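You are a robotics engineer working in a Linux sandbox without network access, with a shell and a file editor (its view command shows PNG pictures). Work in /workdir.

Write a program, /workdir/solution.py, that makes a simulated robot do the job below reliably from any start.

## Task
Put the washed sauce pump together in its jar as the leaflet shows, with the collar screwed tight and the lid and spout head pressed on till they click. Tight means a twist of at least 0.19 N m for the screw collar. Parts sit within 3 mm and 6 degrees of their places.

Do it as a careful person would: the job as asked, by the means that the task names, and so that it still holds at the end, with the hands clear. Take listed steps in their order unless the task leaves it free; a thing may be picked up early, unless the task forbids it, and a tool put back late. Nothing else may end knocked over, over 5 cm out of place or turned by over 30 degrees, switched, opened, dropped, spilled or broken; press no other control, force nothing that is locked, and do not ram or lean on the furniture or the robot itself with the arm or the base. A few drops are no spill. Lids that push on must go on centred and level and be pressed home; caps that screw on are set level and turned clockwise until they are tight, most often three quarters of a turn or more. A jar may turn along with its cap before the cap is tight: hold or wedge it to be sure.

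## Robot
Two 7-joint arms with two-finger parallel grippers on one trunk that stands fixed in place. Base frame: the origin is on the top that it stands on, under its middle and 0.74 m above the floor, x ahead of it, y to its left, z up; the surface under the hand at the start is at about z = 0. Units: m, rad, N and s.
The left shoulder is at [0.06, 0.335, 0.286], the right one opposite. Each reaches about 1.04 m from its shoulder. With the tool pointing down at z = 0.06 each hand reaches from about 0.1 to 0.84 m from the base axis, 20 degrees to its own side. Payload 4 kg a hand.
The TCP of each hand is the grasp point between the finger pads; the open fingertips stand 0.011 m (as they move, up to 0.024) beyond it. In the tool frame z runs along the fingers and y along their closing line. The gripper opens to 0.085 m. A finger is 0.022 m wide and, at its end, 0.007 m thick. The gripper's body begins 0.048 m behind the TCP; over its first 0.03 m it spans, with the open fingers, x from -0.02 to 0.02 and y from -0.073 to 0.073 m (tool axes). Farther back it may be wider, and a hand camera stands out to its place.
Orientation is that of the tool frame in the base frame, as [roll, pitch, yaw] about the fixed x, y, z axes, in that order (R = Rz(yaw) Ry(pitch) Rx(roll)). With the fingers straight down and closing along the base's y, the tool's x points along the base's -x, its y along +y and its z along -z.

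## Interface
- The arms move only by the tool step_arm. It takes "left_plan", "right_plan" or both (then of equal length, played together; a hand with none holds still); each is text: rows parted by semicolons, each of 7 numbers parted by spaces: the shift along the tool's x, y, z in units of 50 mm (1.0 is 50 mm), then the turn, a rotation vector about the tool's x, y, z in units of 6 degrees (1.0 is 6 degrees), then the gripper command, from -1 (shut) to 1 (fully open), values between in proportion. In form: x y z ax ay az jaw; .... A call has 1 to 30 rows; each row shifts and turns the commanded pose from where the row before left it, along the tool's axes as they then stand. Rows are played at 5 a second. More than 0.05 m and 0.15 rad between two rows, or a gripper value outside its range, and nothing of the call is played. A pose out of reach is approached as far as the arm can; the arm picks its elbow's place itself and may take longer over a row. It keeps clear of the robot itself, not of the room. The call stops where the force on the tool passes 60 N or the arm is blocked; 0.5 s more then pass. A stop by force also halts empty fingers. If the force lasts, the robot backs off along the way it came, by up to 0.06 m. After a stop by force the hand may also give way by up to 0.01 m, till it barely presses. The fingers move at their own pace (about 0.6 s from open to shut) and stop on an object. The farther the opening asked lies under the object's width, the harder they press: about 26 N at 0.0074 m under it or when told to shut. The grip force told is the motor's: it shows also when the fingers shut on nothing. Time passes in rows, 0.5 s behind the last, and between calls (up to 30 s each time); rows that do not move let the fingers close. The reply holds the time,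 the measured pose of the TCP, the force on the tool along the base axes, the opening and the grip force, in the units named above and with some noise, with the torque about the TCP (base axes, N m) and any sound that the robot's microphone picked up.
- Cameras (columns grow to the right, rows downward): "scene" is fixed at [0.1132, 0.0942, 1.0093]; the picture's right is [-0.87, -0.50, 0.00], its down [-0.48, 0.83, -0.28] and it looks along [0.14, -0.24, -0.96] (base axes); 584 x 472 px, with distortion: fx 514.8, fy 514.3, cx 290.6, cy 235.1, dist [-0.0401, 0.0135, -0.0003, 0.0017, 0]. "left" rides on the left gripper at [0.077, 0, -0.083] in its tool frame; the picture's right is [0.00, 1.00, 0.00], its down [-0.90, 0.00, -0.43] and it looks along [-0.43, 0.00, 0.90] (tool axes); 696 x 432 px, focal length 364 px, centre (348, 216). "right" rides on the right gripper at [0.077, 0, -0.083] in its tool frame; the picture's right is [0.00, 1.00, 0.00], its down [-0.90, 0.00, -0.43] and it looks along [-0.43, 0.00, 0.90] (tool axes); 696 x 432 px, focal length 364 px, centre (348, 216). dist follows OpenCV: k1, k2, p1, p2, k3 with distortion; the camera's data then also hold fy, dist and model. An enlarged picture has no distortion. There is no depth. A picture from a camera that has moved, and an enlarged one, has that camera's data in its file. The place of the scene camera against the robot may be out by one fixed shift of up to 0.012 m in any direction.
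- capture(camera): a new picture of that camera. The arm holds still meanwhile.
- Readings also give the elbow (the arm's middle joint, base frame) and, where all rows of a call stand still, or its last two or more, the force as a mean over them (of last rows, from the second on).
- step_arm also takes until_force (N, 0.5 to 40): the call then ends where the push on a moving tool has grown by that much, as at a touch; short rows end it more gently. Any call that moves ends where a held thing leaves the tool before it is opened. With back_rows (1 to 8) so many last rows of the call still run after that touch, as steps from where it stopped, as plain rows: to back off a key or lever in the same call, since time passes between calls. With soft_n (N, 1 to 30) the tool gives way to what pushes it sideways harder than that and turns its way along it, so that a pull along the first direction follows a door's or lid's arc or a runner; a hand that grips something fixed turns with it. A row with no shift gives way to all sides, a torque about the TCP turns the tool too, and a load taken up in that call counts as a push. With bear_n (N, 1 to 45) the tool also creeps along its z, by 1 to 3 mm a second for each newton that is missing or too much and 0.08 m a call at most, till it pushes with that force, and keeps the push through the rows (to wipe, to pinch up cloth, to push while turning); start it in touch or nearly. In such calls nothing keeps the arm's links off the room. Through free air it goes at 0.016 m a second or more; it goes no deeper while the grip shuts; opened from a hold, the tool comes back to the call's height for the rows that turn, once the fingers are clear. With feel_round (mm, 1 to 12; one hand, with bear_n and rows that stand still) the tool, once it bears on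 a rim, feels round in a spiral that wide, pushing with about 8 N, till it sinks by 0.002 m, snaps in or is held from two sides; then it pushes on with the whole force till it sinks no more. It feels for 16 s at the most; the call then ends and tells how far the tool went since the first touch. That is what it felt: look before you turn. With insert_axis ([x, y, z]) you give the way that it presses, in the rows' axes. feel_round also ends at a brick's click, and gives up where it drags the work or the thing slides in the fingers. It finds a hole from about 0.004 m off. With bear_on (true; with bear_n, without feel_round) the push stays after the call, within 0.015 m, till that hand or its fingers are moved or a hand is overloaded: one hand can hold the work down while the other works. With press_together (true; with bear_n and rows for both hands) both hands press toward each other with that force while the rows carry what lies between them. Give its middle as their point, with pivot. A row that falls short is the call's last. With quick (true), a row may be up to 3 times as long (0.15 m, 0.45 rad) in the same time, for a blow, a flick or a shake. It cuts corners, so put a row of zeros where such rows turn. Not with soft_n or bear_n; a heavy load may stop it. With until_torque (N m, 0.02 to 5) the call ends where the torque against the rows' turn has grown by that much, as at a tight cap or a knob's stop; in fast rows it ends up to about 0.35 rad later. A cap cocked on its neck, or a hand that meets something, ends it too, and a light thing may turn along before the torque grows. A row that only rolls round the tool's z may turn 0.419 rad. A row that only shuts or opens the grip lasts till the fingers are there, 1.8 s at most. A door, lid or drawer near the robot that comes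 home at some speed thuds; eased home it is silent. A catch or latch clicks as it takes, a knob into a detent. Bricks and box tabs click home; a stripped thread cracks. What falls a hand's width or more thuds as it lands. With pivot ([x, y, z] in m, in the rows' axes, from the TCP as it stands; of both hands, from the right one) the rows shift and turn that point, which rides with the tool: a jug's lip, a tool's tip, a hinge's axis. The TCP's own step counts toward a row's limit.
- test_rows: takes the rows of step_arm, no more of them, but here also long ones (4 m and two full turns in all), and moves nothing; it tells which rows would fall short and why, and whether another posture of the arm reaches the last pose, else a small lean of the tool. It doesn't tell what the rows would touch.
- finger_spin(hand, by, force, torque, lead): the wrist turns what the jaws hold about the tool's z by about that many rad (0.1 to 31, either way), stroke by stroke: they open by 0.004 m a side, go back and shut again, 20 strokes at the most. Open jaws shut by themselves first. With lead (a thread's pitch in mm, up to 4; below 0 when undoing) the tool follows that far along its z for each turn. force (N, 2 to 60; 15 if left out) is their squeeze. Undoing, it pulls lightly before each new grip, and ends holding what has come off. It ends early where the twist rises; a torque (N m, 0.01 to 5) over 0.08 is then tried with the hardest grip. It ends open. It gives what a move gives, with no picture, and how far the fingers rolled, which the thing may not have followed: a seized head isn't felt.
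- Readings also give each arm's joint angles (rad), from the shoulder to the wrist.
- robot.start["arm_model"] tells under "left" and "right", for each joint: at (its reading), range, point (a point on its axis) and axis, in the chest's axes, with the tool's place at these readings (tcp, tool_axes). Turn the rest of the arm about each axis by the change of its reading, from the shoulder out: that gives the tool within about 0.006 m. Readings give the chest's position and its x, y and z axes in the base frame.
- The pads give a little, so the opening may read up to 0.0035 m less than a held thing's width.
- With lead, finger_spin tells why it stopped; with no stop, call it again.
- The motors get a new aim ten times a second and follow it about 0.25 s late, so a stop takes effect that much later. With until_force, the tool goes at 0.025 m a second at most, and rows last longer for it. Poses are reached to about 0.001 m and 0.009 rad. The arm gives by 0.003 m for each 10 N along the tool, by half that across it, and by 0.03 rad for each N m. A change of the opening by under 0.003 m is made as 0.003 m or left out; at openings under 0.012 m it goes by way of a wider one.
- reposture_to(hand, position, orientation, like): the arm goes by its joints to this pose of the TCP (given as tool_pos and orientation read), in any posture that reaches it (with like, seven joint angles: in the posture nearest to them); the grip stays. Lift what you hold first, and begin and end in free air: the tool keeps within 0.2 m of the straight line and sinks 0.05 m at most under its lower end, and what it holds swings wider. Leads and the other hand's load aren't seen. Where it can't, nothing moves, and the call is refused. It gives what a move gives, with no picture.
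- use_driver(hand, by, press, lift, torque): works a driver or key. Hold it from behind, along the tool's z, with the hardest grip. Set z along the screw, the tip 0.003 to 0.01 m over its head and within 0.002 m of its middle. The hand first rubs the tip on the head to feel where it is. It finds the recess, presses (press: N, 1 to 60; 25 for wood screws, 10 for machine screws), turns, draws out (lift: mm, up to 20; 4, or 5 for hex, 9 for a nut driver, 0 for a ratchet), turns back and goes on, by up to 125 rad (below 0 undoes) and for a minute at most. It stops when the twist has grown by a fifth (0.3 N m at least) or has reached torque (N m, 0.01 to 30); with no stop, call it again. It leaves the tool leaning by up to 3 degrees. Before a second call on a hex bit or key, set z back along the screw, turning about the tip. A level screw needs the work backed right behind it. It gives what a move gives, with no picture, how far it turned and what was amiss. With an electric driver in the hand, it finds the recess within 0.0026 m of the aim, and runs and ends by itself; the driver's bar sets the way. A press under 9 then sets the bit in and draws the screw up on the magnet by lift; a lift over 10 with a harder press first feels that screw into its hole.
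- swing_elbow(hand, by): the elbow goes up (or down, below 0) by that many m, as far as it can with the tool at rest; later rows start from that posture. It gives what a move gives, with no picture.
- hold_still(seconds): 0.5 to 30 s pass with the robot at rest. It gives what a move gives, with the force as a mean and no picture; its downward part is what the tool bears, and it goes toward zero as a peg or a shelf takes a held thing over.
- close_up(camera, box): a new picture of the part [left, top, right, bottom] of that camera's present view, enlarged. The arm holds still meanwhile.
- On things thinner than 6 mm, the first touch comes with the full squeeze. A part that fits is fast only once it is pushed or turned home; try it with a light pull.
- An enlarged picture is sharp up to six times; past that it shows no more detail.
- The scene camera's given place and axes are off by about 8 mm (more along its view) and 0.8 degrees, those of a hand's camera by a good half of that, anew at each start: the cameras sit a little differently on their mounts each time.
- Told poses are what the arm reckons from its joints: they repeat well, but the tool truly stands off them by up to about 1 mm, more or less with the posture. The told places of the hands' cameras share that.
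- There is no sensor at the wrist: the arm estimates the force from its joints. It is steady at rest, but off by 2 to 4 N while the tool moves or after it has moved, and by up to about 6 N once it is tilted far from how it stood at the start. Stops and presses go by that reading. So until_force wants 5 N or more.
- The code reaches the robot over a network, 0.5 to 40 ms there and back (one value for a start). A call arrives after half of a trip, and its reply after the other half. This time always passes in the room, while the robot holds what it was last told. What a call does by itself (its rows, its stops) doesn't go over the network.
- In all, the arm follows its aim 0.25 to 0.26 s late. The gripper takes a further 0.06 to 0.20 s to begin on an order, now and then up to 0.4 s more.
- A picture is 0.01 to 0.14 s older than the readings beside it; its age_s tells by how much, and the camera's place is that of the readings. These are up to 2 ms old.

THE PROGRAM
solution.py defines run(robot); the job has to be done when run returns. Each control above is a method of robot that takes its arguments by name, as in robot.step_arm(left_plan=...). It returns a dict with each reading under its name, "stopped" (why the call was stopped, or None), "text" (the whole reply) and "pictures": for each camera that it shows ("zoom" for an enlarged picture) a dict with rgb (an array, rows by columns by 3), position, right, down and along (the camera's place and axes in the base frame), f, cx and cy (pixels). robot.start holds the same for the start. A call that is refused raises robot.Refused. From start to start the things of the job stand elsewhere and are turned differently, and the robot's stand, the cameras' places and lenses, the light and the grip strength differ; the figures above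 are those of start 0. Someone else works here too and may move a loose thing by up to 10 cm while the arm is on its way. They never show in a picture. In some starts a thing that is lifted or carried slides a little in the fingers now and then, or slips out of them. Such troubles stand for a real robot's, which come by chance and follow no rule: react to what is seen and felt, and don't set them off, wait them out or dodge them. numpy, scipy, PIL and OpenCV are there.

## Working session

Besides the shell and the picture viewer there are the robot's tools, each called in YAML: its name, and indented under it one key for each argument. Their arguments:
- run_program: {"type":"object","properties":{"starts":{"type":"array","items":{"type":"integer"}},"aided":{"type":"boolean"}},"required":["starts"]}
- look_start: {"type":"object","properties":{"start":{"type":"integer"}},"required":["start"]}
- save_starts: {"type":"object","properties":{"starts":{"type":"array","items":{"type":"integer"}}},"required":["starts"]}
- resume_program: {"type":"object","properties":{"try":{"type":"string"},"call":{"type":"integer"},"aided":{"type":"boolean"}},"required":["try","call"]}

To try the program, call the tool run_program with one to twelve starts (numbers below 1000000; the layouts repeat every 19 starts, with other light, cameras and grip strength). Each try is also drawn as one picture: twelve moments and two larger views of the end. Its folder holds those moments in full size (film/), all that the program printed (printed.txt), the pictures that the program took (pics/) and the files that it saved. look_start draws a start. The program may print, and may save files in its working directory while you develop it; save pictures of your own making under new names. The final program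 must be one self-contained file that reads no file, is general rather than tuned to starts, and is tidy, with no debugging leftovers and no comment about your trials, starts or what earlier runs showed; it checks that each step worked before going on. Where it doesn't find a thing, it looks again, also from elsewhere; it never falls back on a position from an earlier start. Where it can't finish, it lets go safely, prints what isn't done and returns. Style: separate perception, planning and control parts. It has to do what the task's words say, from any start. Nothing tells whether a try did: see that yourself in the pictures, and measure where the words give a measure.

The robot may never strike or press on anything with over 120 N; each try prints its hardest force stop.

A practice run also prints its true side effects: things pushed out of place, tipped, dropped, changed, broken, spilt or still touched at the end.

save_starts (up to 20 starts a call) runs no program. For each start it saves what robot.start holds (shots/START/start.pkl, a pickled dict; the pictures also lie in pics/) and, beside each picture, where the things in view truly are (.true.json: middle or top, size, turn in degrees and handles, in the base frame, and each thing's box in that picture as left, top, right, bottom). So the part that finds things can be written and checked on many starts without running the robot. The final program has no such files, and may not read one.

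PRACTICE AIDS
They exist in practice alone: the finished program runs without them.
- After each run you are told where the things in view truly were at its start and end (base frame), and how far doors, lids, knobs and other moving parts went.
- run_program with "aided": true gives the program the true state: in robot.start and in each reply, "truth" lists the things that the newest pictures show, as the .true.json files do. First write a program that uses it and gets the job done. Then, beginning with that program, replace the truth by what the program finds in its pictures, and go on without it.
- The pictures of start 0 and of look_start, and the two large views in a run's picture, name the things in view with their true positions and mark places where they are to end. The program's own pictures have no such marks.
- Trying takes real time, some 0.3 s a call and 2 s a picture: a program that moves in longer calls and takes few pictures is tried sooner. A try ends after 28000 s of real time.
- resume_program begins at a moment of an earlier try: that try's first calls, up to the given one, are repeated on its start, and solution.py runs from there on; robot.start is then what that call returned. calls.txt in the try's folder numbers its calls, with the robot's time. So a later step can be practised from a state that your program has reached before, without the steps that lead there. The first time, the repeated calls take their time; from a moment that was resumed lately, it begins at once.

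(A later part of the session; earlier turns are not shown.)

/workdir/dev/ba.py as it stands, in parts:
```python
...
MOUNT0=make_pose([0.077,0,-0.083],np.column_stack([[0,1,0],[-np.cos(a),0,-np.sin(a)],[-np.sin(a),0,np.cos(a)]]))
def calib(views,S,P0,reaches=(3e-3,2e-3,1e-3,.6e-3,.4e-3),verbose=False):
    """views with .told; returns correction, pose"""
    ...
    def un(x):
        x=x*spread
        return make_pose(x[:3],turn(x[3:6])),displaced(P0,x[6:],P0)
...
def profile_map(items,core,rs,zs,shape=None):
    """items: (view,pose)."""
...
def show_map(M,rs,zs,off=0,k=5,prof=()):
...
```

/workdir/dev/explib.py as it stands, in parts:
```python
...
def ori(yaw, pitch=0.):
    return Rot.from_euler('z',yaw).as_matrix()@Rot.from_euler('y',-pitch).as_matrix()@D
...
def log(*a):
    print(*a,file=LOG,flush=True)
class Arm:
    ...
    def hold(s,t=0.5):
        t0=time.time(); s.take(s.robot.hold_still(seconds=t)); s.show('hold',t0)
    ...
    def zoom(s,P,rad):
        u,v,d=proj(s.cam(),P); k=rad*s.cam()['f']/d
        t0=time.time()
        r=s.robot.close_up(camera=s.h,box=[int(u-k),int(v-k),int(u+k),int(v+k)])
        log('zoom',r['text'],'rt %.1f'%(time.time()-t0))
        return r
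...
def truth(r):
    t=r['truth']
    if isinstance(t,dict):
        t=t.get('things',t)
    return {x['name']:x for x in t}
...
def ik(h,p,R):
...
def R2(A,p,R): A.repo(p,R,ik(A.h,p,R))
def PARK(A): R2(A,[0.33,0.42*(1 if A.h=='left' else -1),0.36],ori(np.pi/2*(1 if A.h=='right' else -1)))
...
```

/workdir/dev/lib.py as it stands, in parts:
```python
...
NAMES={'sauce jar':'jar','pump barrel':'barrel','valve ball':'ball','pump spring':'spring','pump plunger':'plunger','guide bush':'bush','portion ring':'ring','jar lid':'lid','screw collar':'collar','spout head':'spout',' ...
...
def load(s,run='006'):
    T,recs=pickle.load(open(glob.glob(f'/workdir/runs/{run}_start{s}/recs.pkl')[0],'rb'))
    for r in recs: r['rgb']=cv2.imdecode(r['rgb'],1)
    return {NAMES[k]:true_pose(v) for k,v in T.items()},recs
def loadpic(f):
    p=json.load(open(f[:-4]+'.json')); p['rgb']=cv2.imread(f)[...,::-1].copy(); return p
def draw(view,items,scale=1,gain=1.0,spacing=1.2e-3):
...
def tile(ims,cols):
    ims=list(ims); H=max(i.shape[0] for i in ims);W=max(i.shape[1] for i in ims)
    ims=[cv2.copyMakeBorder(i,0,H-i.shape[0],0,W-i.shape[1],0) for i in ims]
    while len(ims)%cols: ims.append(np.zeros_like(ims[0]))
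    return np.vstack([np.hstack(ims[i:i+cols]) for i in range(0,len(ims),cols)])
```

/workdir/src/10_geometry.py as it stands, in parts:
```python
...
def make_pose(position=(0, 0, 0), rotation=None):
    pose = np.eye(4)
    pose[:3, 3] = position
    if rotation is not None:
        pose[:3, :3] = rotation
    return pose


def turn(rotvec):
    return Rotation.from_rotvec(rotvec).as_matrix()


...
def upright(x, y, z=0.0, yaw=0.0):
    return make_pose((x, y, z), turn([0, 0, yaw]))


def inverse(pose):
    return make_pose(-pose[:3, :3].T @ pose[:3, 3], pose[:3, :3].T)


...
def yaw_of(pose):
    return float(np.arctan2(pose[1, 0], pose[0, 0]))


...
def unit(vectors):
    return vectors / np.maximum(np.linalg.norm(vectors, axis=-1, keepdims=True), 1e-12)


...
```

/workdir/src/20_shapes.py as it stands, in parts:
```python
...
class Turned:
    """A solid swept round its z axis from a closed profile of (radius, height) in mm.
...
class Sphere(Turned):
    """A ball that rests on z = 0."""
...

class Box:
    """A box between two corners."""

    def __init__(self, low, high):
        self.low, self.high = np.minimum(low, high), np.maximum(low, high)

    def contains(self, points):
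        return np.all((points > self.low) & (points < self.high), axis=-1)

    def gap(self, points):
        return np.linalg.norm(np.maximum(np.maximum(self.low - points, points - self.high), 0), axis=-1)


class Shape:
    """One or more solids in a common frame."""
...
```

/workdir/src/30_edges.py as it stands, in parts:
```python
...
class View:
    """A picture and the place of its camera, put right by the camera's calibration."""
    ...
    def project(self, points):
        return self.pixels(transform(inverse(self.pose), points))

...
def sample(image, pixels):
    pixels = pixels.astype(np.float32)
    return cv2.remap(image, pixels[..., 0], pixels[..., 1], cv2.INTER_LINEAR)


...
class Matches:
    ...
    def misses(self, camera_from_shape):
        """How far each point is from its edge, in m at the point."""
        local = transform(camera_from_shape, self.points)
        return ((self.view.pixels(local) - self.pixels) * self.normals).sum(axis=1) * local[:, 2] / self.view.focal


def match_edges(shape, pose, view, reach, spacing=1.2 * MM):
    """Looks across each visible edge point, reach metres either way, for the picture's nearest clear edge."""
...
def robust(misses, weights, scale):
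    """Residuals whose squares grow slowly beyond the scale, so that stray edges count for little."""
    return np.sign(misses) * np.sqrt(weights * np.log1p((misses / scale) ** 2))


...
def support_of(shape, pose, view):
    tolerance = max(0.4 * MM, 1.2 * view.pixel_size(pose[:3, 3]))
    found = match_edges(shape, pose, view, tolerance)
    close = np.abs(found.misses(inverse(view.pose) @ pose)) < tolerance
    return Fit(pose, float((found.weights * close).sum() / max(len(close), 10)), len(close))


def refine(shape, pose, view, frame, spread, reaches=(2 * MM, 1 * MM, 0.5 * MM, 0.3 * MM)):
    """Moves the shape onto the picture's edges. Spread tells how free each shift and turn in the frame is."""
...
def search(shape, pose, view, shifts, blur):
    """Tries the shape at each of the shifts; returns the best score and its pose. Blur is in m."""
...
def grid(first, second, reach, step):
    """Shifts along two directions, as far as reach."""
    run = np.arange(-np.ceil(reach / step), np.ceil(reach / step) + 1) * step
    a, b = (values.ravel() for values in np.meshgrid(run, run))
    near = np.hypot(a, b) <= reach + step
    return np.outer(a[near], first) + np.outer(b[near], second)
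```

View /workdir/v/a.png

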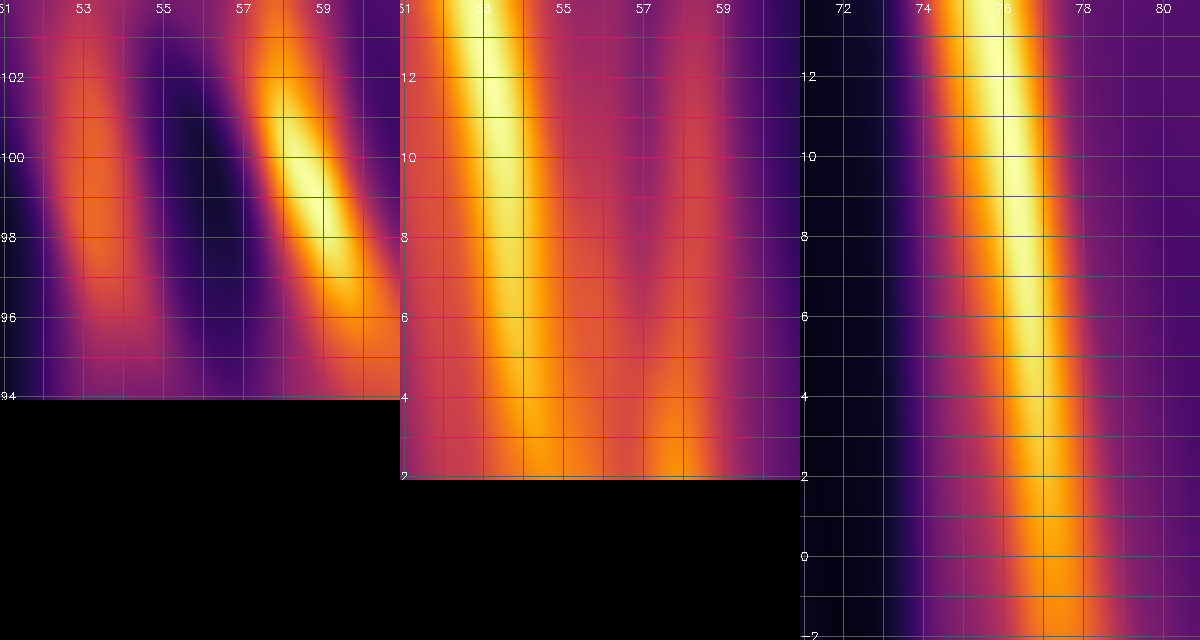

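```bash
cd /workdir; cat > dev/e4.py <<'EOF'
def run(robot):
    L,R=Arm(robot,'left'),Arm(robot,'right')
    T=truth(robot.start); recs=[]
    def rec(A,r,kind):
        k='zoom' if 'zoom' in r['pictures'] else A.h
        p=dict(r['pictures'][k]); p.update(hand=A.h,kind=kind,tp=A.p,tR=A.R,w=A.w,q=A.q)
        p['rgb']=cv2.imencode('.png',p['rgb'])[1]
        recs.append(p)
    def ok(A,p,Rm):
        q=ik(A.h,p,Rm); W=p-0.3*Rm[:,2]
        return 0.3<q[3]<2.45 and abs(q[5])<1.95 and abs(q[6])<2.9 and p[0]<0.56 and W[0]<0.62 and W[0]>0.15 and abs(W[1])<0.6 and W[1]*(1 if A.h=='left' else -1)>-0.2 and p[1]*(1 if A.h=='left' else -1)>-0.22
    def go(A,p,Rm):
        if not ok(A,p,Rm): return False
        try: R2(A,p,Rm); A.hold(); return True
        except robot.Refused as e: log('REFUSED',e); return False
    PARK(L);PARK(R)
    for A,s in ((L,1),(R,-1)):
        c=np.array(T['guide bush']['centre']) 
        az=np.arctan2(c[1]-s*0.3354,c[0]-0.06)
        for z,off in ((0.2,0),(0.3,0),(0.22,0.09)):
            for q7 in ([2.3,0.8,-0.8,-2.3] if z!=0.3 else [-2.3,-0.8,0.8,2.3]):
                yaw=az+np.pi+q7
                if go(A,np.array([c[0]+off*np.cos(yaw+q7),c[1]+off*np.sin(yaw+q7),z]),ori(yaw)):
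                    rec(A,A.zoom([c[0],c[1],0.015],0.03),'cal')
        for n,t in T.items():
            c=np.array(t['centre'])
            if n=='leaflet' or c[1]*s<(-0.0 if n!='sauce jar' else -0.2): continue
            for pitch,yaws in ((0,[0.3,2.4,4.5]),(0.55,[0,0.8,1.6,-0.8,-1.6])):
                for yaw in yaws:
                    Rm=ori(yaw,pitch); d=Rm@[-0.431,0,0.902]; top=np.array([c[0],c[1],t['size'][2]])
                    cam=top-d*(0.26-top[2])/-d[2]
                    if not go(A,cam-Rm@[0.077,0,-0.083],Rm): continue
                    if n=='sauce jar':
                        for z,h in((0.1,0.052),(0.005,0.068)):
                          for k in range(4):
                            a=np.radians(t['yaw'])+np.pi/4+k*np.pi/2
                            try: rec(A,A.zoom([c[0]+h*1.41*np.cos(a),c[1]+h*1.41*np.sin(a),z],0.035),n)
                            except robot.Refused: pass
                    else:
                        rec(A,A.zoom(c,0.62*np.linalg.norm(t['size'][1:])),n)
                        if n in('pump barrel','pump plunger','jar lid'): rec(A,A.zoom(top,0.03),n)
        A.go(A.cp+[0,0,0.1]); PARK(A)
    pickle.dump((T,recs),open('recs.pkl','wb'))
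EOF
cat dev/explib.py dev/e4.py > solution.py
```

```text
(no output)
```

run_program:
  starts: [3,12]
  aided: true

```text
start 3: the program ran to its end; ended at 516 s after 288 calls; force stops 0; side effects: none; picture: runs/007_start3/film.png
truly, at the start (base frame, m): sauce jar middle [0.268, -0.021, 0.05], turned -94.0 degrees; pump barrel middle [0.412, -0.33, 0.061], turned -94.0 degrees; valve ball middle [0.44, 0.031, 0.009], turned -136.0 degrees; pump spring middle [0.185, -0.278, 0.029], turned -121.0 degrees; pump plunger middle [0.432, -0.416, 0.048], turned 85.0 degrees; guide bush middle [0.428, -0.104, 0.009], turned 67.0 degrees; portion ring middle [0.385, -0.222, 0.008], turned -120.0 degrees; jar lid middle [0.241, 0.162, 0.017], turned -106.0 degrees; screw collar middle [0.377, 0.326, 0.018], turned 143.0 degrees; spout head middle [0.422, 0.141, 0.016], turned -100.0 degrees; leaflet middle [0.609, -0.105, 0.133], turned -89.0 degrees; ball rest middle [0.259, -0.185, 0.01], turned -90.0 degrees
truly, at the end (base frame, m): sauce jar middle [0.268, -0.021, 0.05], turned -94.0 degrees; pump barrel middle [0.412, -0.33, 0.061], turned -94.0 degrees; valve ball middle [0.44, 0.031, 0.009], turned -136.0 degrees; pump spring middle [0.185, -0.278, 0.029], turned -121.0 degrees; pump plunger middle [0.432, -0.416, 0.048], turned 85.0 degrees; guide bush middle [0.428, -0.104, 0.009], turned 67.0 degrees; portion ring middle [0.385, -0.222, 0.008], turned -120.0 degrees; jar lid middle [0.241, 0.162, 0.017], turned -106.0 degrees; screw collar middle [0.377, 0.326, 0.018], turned 143.0 degrees; spout head middle [0.422, 0.141, 0.016], turned -100.0 degrees; ball rest middle [0.259, -0.185, 0.01], turned -90.0 degrees

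start 12: the program ran to its end; ended at 579 s after 338 calls; force stops 0; side effects: none; picture: runs/007_start12/film.png
truly, at the start (base frame, m): sauce jar middle [0.457, 0.086, 0.05], turned -3.0 degrees; pump barrel middle [0.385, -0.377, 0.061], turned 55.0 degrees; valve ball middle [0.448, -0.327, 0.009], turned 109.0 degrees; pump spring middle [0.319, 0.141, 0.029], turned -136.0 degrees; pump plunger middle [0.293, -0.173, 0.048], turned 34.0 degrees; guide bush middle [0.383, -0.134, 0.009], turned -9.0 degrees; portion ring middle [0.474, -0.116, 0.008], turned -107.0 degrees; jar lid middle [0.232, 0.274, 0.017], turned -3.0 degrees; screw collar middle [0.307, 0.388, 0.018], turned -167.0 degrees; spout head middle [0.397, 0.241, 0.016], turned -141.0 degrees; leaflet middle [0.665, 0.047, 0.133], turned -88.0 degrees; ball rest middle [0.309, -0.085, 0.01], turned -90.0 degrees
truly, at the end (base frame, m): sauce jar middle [0.457, 0.086, 0.05], turned -3.0 degrees; pump barrel middle [0.385, -0.377, 0.061], turned 55.0 degrees; valve ball middle [0.448, -0.327, 0.009], turned 109.0 degrees; pump spring middle [0.319, 0.141, 0.029], turned -136.0 degrees; pump plunger middle [0.293, -0.173, 0.048], turned 34.0 degrees; guide bush middle [0.383, -0.134, 0.009], turned -9.0 degrees; portion ring middle [0.474, -0.116, 0.008], turned -107.0 degrees; jar lid middle [0.232, 0.274, 0.017], turned -3.0 degrees; screw collar middle [0.307, 0.388, 0.018], turned -167.0 degrees; spout head middle [0.397, 0.241, 0.016], turned -141.0 degrees
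```

```bash
cd /workdir; cat > dev/t4.py <<'EOF'
from ba import *
import collections
CAL={}
for s in (3,12):
  T,recs=load(s,'007')
  print(collections.Counter((r['hand'][0],r['kind']) for r in recs))
  for mode in ('cam','tool'):
    for h in('left','right'):
        vs=[]
        for r in recs:
            if r['kind']=='cal' and r['hand']==h:
                v=View(r)
                if mode=='tool': v.told=make_pose(r['tp'],r['tR'])@MOUNT0
                vs.append(v)
        S=SHAPES['bush']
        C,P,x=calib(vs,S,T['bush'])
        e=np.array([refine(S,P,v,P,[.02,.02,1e-5,1e-5,1e-5,1e-5]).pose[:2,3]-P[:2,3] for v in vs])*1e3
        print(s,mode,h,np.round(x*1e3,1),np.round(np.mean([support_of(S,P,v).support for v in vs]),3),'scatter',e.std(0))
        CAL[s,mode,h]=C
pickle.dump(CAL,open('dev/cal.pkl','wb'))
EOF
python3 dev/t4.py
```

```text
Counter({('l', 'sauce jar'): 27, ('r', 'sauce jar'): 27, ('r', 'pump barrel'): 14, ('l', 'cal'): 12, ('r', 'cal'): 12, ('r', 'pump plunger'): 10, ('l', 'jar lid'): 8, ('l', 'valve ball'): 4, ('l', 'screw collar'): 4, ('l', 'spout head'): 4, ('r', 'guide bush'): 4, ('r', 'ball rest'): 3, ('r', 'portion ring'): 2, ('r', 'pump spring'): 1})
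3 cam left [-0.5 -0.5  2.5  3.7 -0.2  8.2  0.2 -1.2  0.  -0.4 -1.6 -4.4] 0.765 scatter [0.178  0.1445]
3 cam right [-0.3 -2.7 -6.4 -5.9 -3.2  1.5 -0.7  0.6 -0.1 -1.8  1.2 -0.7] 0.833 scatter [0.1296 0.1295]
3 tool left [-0.2  0.2  3.   6.7 -1.8  9.6 -0.1  0.   0.  -1.  -0.8 -3.1] 0.786 scatter [0.1559 0.1199]
3 tool right [-0.6 -3.2 -5.8 -5.8 -2.6  2.  -0.   0.1 -0.1 -2.1  0.6 -1.5] 0.842 scatter [0.1822 0.1014]
Counter({('l', 'sauce jar'): 49, ('r', 'sauce jar'): 35, ('l', 'cal'): 12, ('r', 'cal'): 12, ('r', 'pump barrel'): 12, ('r', 'pump plunger'): 10, ('l', 'jar lid'): 6, ('r', 'valve ball'): 5, ('l', 'pump spring'): 4, ('l', 'spout head'): 4, ('r', 'guide bush'): 4, ('r', 'portion ring'): 4, ('r', 'ball rest'): 4, ('l', 'screw collar'): 3})
12 cam left [ 1.6  0.1 -4.4  5.6 -0.3  2.6 -0.8  1.4 -0.  -0.3 -1.5 -1.1] 0.772 scatter [0.1891 0.1614]
12 cam right [-0.6  2.9 -1.9 -1.   3.3 10.2  0.8 -0.3 -0.   0.2 -1.7 -3.5] 0.83 scatter [0.1809 0.2068]
12 tool left [ 1.3 -0.2 -4.5  4.6  0.4  3.4  0.2  0.7 -0.  -0.  -1.9 -1.1] 0.75 scatter [0.1938 0.194 ]
12 tool right [-0.2  3.4 -1.7  0.9  2.9  6.4 -0.   0.2 -0.   0.4 -2.  -1.3] 0.793 scatter [0.2294 0.2285]
```

```bash
cd /workdir; cat > dev/t5.py <<'EOF'
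from ba import *
CAL=pickle.load(open('dev/cal.pkl','rb'))
SHAPES['rest']=Shape(Turned([(0,0),(1,0),(1,10),(0,10)],core=24),Turned([(5,10),(9,10),(9,20),(5,20)]))
SHAPES['jar']=Shape(Turned([(0, 0), (13, 0), (13, 6), (12, 7), (0, 7)], core=64),Turned([(4, 7), (9.7, 7), (9.7, 99.5), (4, 99.5)], core=49,blank=(0,)))
def joint(S,P0,vs):
    x=np.zeros(3); un=lambda x:P0@upright(x[0],x[1],0,x[2])
    for reach in (2e-3,1e-3,.5e-3):
        ms=[match_edges(S,un(x),v,reach) for v in vs]; ms=[m for m in ms if len(m.points)]
        x=least_squares(lambda x:np.concatenate([robust(m.misses(inverse(m.view.pose)@un(x)),m.weights,reach/2) for m in ms]+[x[2:]*100]),x,x_scale=1e-3,max_nfev=10).x
    return un(x)
IT={}
for s in (3,12):
    T,recs=load(s,'007')
    for n in SHAPES:
      for h in ('left','right'):
        vs=[]
        for r in recs:
            if NAMES.get(r['kind'])==n and r['hand']==h:
                v=View(r); v.pose=make_pose(r['tp'],r['tR'])@MOUNT0@CAL[s,'tool',h]; vs.append(v)
        if vs:
            P=joint(SHAPES[n],T[n],vs); IT.setdefault(n,[]).extend((v,P) for v in vs)
if __name__=='__main__':
  def m(n,r0,r1,z0,z1,core=0):
    rs=np.arange(r0,r1,.1)*1e-3;zs=np.arange(z0,z1,.1)*1e-3
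    im=show_map(profile_map(IT[n],core*1e-3,rs,zs),rs,zs,core,3,[so.profile+[so.core-core*1e-3,0] for so in SHAPES[n].solids])
    cv2.putText(im,n,(30,40),0,.7,(0,255,0),2); return im
  ims=[m('barrel',10,23,109,125),m('plunger',2,15,-1,19),m('plunger',1,9,91,98),m('bush',4,22,6,19),m('ring',4,16,-1,18),
     m('collar',6,30,27,38),m('lid',14,25,22,36),m('lid',6,13,5,16,51),m('spout',14,22,26,35),m('jar',1,12,94,103,49),m('jar',9,15,-1,11,64),m('jar',3,13,2,13,49)]
  def row(l):
    H=max(i.shape[0] for i in l); return np.hstack([cv2.copyMakeBorder(i,0,H-i.shape[0],0,6,0) for i in l])
  cv2.imwrite('v/a.png',tile([row(ims[:4]),row(ims[4:8]),row(ims[8:])],1))
EOF
python3 dev/t5.py
```

```text
(no output)
```

View /workdir/v/a.png

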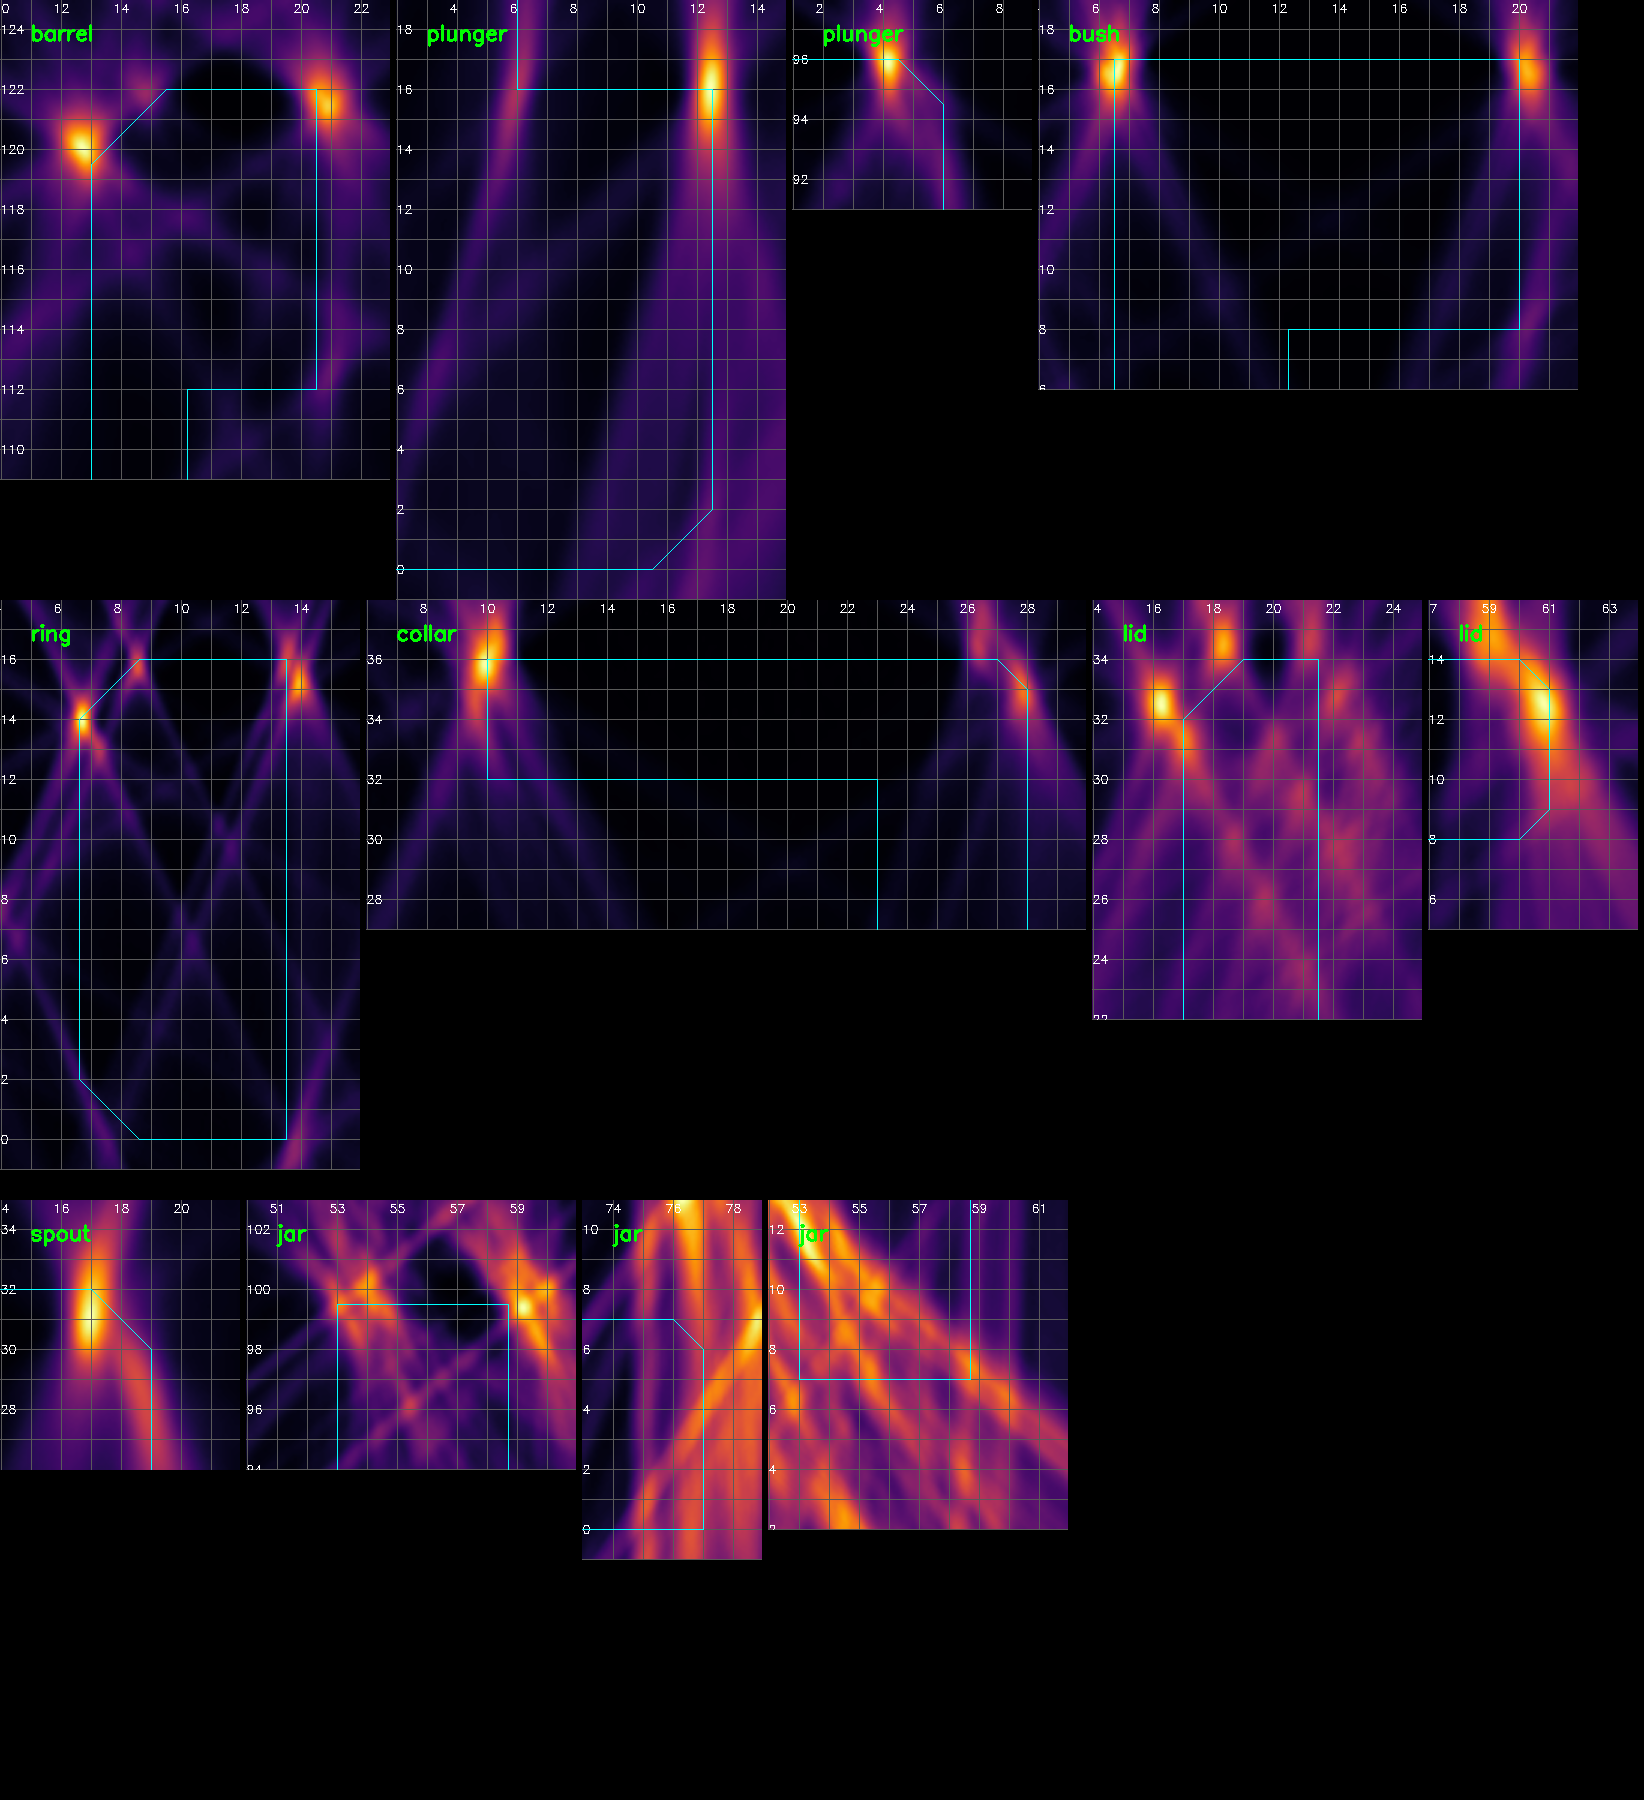

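```bash
cd /workdir; cat > dev/t6.py <<'EOF'
from ba import *
CAL=pickle.load(open('dev/cal.pkl','rb'))
def tip(w): return 0.011+np.sqrt(0.05715**2-(w/2-0.0054)**2)-0.0435
def side(k,h,w,zt,r0,r1,z0,z1,ppm,gain=1):
    v=View(loadpic(f'runs/005_start12/pics/{k}_zoom.png'),CAL[12,'cam',h])
    y=-0.03 if h=='left' else 0.03; zb=0.36-zt-tip(w)
    X,Z=np.meshgrid(np.arange(r0*ppm,r1*ppm)/ppm,np.arange(z1*ppm,z0*ppm,-1)/ppm)
    P=np.dstack([0.38+X/1e3,X*0+y,zb+Z/1e3])
    im=np.clip(sample(v.rgb,v.project(P))[...,::-1]*gain,0,255).astype(np.uint8).copy()
    st=2 if ppm>6 else 5
    ov=im.copy()
    for r in range(-200,200,st):
        x=int((r-r0)*ppm); cv2.line(ov,(x,0),(x,im.shape[0]),(0,255,0),1)
        yy=int((z1-r)*ppm); cv2.line(ov,(0,yy),(im.shape[1],yy),(0,255,0),1)
    im=cv2.addWeighted(im,.85,ov,.15,0)
    for r in range(-200,200,st*2):
        cv2.putText(im,str(r),(int((r-r0)*ppm)-6,10),0,.35,(0,255,255)); cv2.putText(im,str(r),(0,int((z1-r)*ppm)+4),0,.35,(0,255,255))
    return im
a=[side('019','left',.041,.104,-22,22,-3,14,10),side('019','left',.041,.104,-24,24,106,125,10),side('054','left',.012,.078,-16,16,-3,19,10,1.5),side('089','left',.04,.005,-23,23,-2,20,10,1.5)]
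b=[side('183','right',.024,.043,-16,16,-3,62,9),side('213','right',.056,.012,-32,32,-3,40,8,2),side('246','right',.038,.012,-60,60,-4,38,7)]
c=[side('273','left',.045,.018,-66,66,-4,38,8,2.5)]
def row(l):
    H=max(i.shape[0] for i in l); return np.hstack([cv2.copyMakeBorder(i,0,H-i.shape[0],0,6,0) for i in l])
rows=[row(a),row(b),row(c)]; W=max(r.shape[1] for r in rows)
cv2.imwrite('v/a.png',np.vstack([cv2.copyMakeBorder(r,0,4,0,W-r.shape[1],0) for r in rows]))
EOF
python3 dev/t6.py
```

```text
(no output)
```

View /workdir/v/a.png

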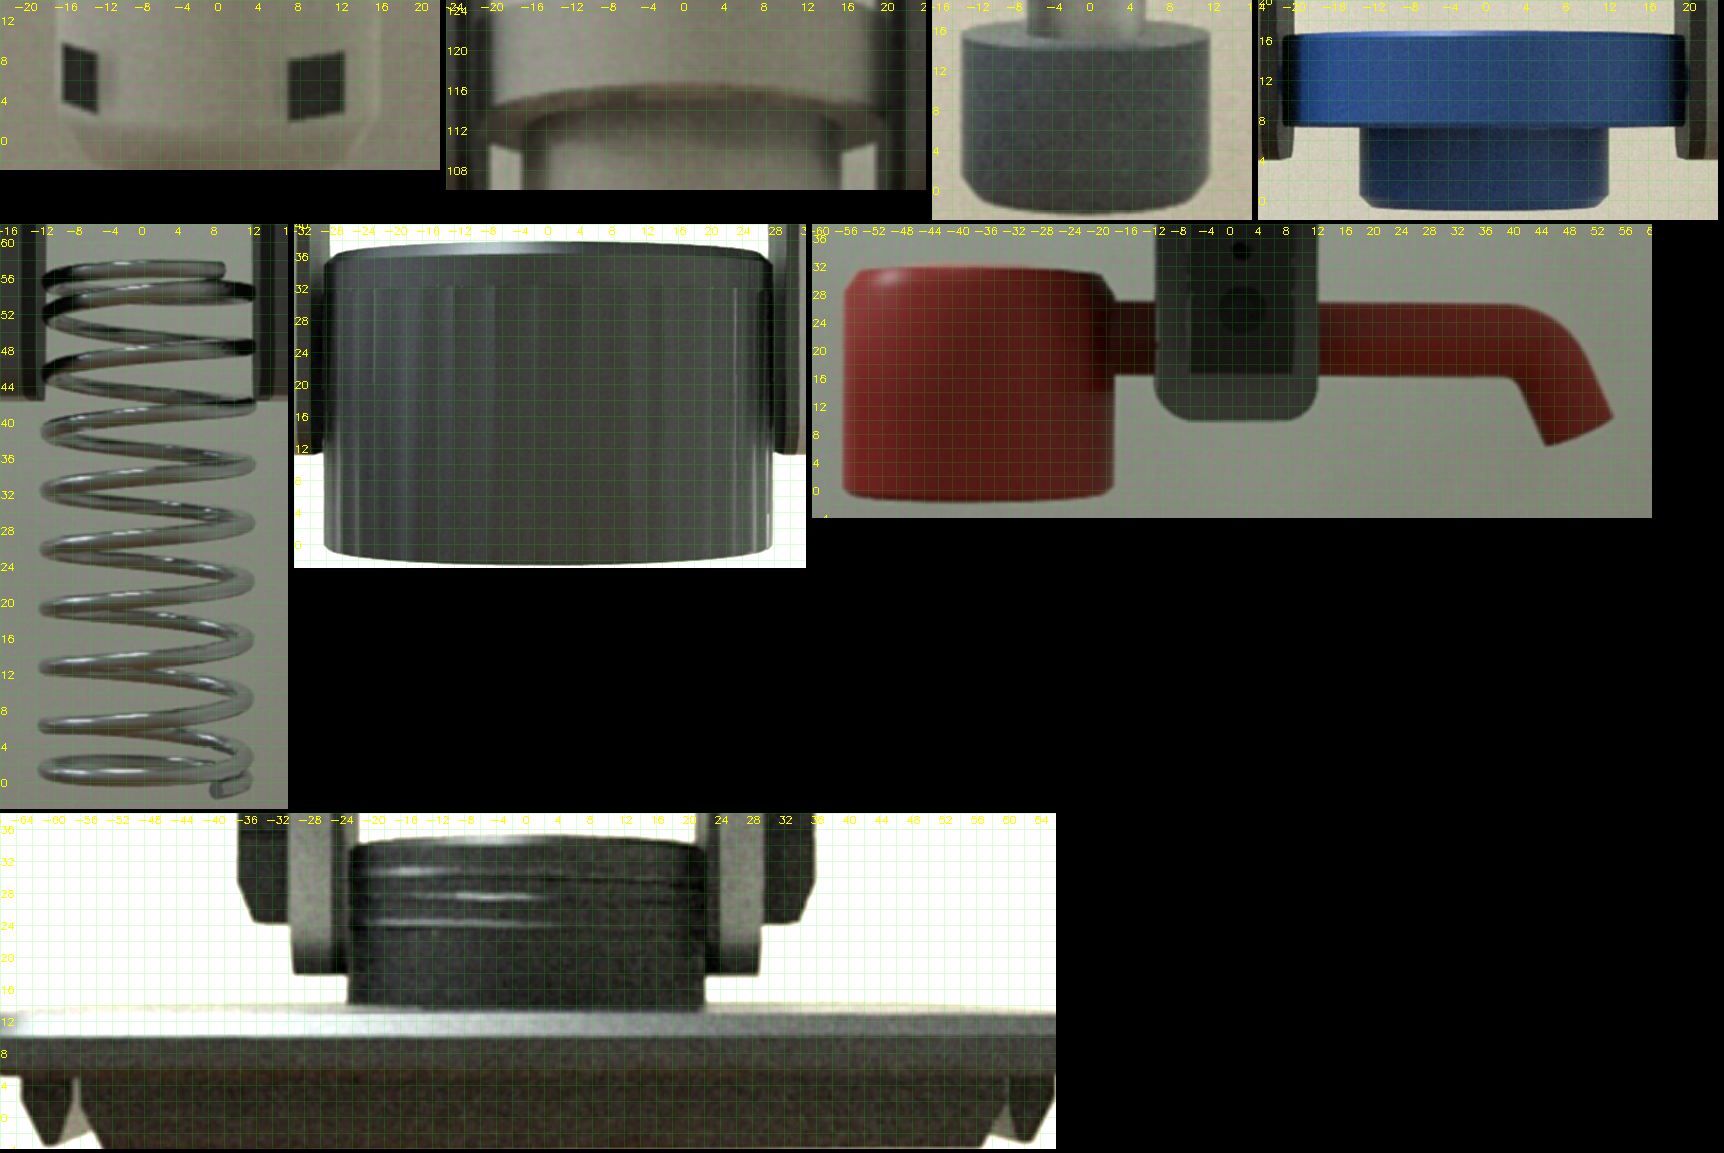

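```bash
cd /workdir; python3 - <<'EOF'
import re
s=open('src/20_shapes.py').read()
s=s.replace('''class Box:''','''class Coil(Turned):
    """A right-handed spring of round wire; rises lists (turns, height in mm) along the wire."""

    def __init__(self, radius, wire, rises):
        self.turns, heights = np.array(rises, float).T
        top = heights[-1] + wire
        super().__init__([(radius - wire, 0), (radius + wire, 0), (radius + wire, top), (radius - wire, top)])
        self.radius, self.wire, self.heights = radius * MM, wire * MM, heights * MM

    def contains(self, points):
        share = np.arctan2(points[..., 1], points[..., 0]) / (2 * np.pi) % 1
        nearest = np.rint(np.interp(points[..., 2], self.heights, self.turns) - share) + share
        up = points[..., 2] - np.interp(nearest, self.turns, self.heights)
        return np.hypot(np.hypot(points[..., 0], points[..., 1]) - self.radius, up) < 0.8 * self.wire

    def edges(self, eye, spacing):
        turns = np.arange(0, self.turns[-1], 1.5 * spacing / (2 * np.pi * self.radius))
        angles = 2 * np.pi * turns
        line = np.column_stack([self.radius * np.cos(angles), self.radius * np.sin(angles),
                                np.interp(turns, self.turns, self.heights)])
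        tangents = unit(np.gradient(line, axis=0))
        across = self.wire * unit(np.cross(tangents, eye - line))
        return [(line + across, tangents), (line - across, tangents)]


class Box:''')
open('src/20_shapes.py','w').write(s)
EOF
cat > src/25_parts.py <<'EOF'

def lying_along(start, direction):
    """A frame at start (in mm) whose z axis runs in the given direction of the y-z plane."""
    return make_pose(np.array(start) * MM, turn([np.arctan2(-direction[0], direction[1]), 0, 0]))


SHAPES = dict(
    jar=Shape(Turned([(0, 0), (14, 0), (14, 8), (13, 9), (0, 9)], core=63),
              Turned([(5, 9), (10.5, 9), (10.5, 99.3), (9.8, 100), (5.7, 100), (4.7, 99)], core=49, blank=(0,))),
    lid=Shape(Turned([(0, 8), (9, 8), (10, 9), (10, 12.6), (8.6, 14), (0, 14)], core=51),
              Turned([(16.3, 8), (22, 8), (22, 14), (22, 33.2), (21.2, 34), (18.3, 34), (16.3, 32)], blank=(0, 1))),
    barrel=Shape(Turned([(0, 0), (13, 0), (16, 3), (16, 114), (20.8, 114), (20.8, 121.5), (20.3, 122), (14.7, 122), (12.7, 120), (12.7, 10), (0, 10)], blank=(9,))),
    ball=Shape(Sphere(9)),
    plunger=Shape(Turned([(0, 0), (10.4, 0), (12.4, 2), (12.4, 16), (5.9, 16), (5.9, 94.3), (4.2, 96), (0, 96)])),
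    bush=Shape(Turned([(8.6, 0), (11.4, 0), (12.4, 1), (12.4, 8), (20.4, 8), (20.4, 16.5), (19.9, 17), (6.8, 17), (6.3, 16.5), (6.3, 2.3)])),
    collar=Shape(Turned([(23, 0), (28, 0), (28, 34.6), (26.6, 36), (10.3, 36), (9.6, 35.3), (9.6, 32), (23, 32)])),
    ring=Shape(Turned([(8.6, 0), (13.4, 0), (13.9, 0.5), (13.9, 15.5), (13.4, 16), (8.6, 16), (6.7, 14), (6.7, 2)])),
    spout=Shape(Turned([(8.6, 0), (18, 0), (19, 1), (19, 29.5), (17, 32), (0, 32), (0, 20), (6, 20), (6, 2.5)]),
                Turned([(0, 0), (5.2, 0), (5.2, 60), (0, 60)], frame=lying_along((0, -18, 22), (-1, 0)), blank=(1, 2)),
                Turned([(0, 0), (5.2, 0), (5.2, 13), (0, 13)], frame=lying_along((0, -80.5, 20), (-0.45, -0.9)), blank=(1,))),
    spring=Shape(Coil(11, 1, [(0, 1), (1, 3), (9, 55), (10, 57)])),
    rest=Shape(Turned([(0,0),(1,0),(1,10),(0,10)],core=24),Turned([(5,10),(9,10),(9,20),(5,20)])),
)

EOF
sed -i "/^SHAPES\[/d" dev/t5.py; python3 dev/t4.py | grep tool; cat > dev/t7.py <<'EOF'
from t5 import *
ims=[]
for n,k in (('jar',0),('jar',5),('jar',30),('jar',22),('spring',1),('spring',3),('spout',5),('rest',5),('lid',4),('ball',1),('ball',6),('collar',3)):
    v,P=IT[n][k]; S=SHAPES[n]
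    if n=='spring':
        P=max((search(S,P@upright(0,0,0,a),v,grid([1,0,0],[0,1,0],0.002,0.0005),0.0003) for a in np.arange(12)*np.pi/6),key=lambda x:x[0])[1]
        f=refine(S,P,v,P,[.01,.01,1e-4,1e-3,1e-3,.3],(1e-3,.5e-3,.3e-3));P=f.pose;print(f.support,yaw_of(P))
    ims.append(draw(v,[(S,P)],1,1.6 if n in('lid','collar') else 1)[:,110:-110])
cv2.imwrite('v/a.png',tile(ims,4))
EOF
python3 dev/t7.py
```

```text
3 tool left [-0.7  0.1  2.7  6.6 -0.2  9.5 -0.1 -0.1  0.1 -0.3  0.2 -2.5] 0.838 scatter [0.1858 0.1151]
3 tool right [-0.7 -3.4 -6.1 -6.4 -1.6  1.8  0.   0.1 -0.1 -0.5 -0.1 -0.4] 0.891 scatter [0.1205 0.1559]
12 tool left [ 2.1 -0.3 -4.9  4.9 -1.8  1.9  0.3  0.7 -0.1 -0.4 -0.2 -0.6] 0.814 scatter [0.137 0.13 ]
12 tool right [-0.2  3.1 -1.8  0.5  2.5  8.6  0.1  0.2  0.1 -0.2  1.2 -2.4] 0.859 scatter [0.1813 0.1339]
0.666581058701812 1.7880283867775995
0.6582919353966091 -0.3669653802717066
```

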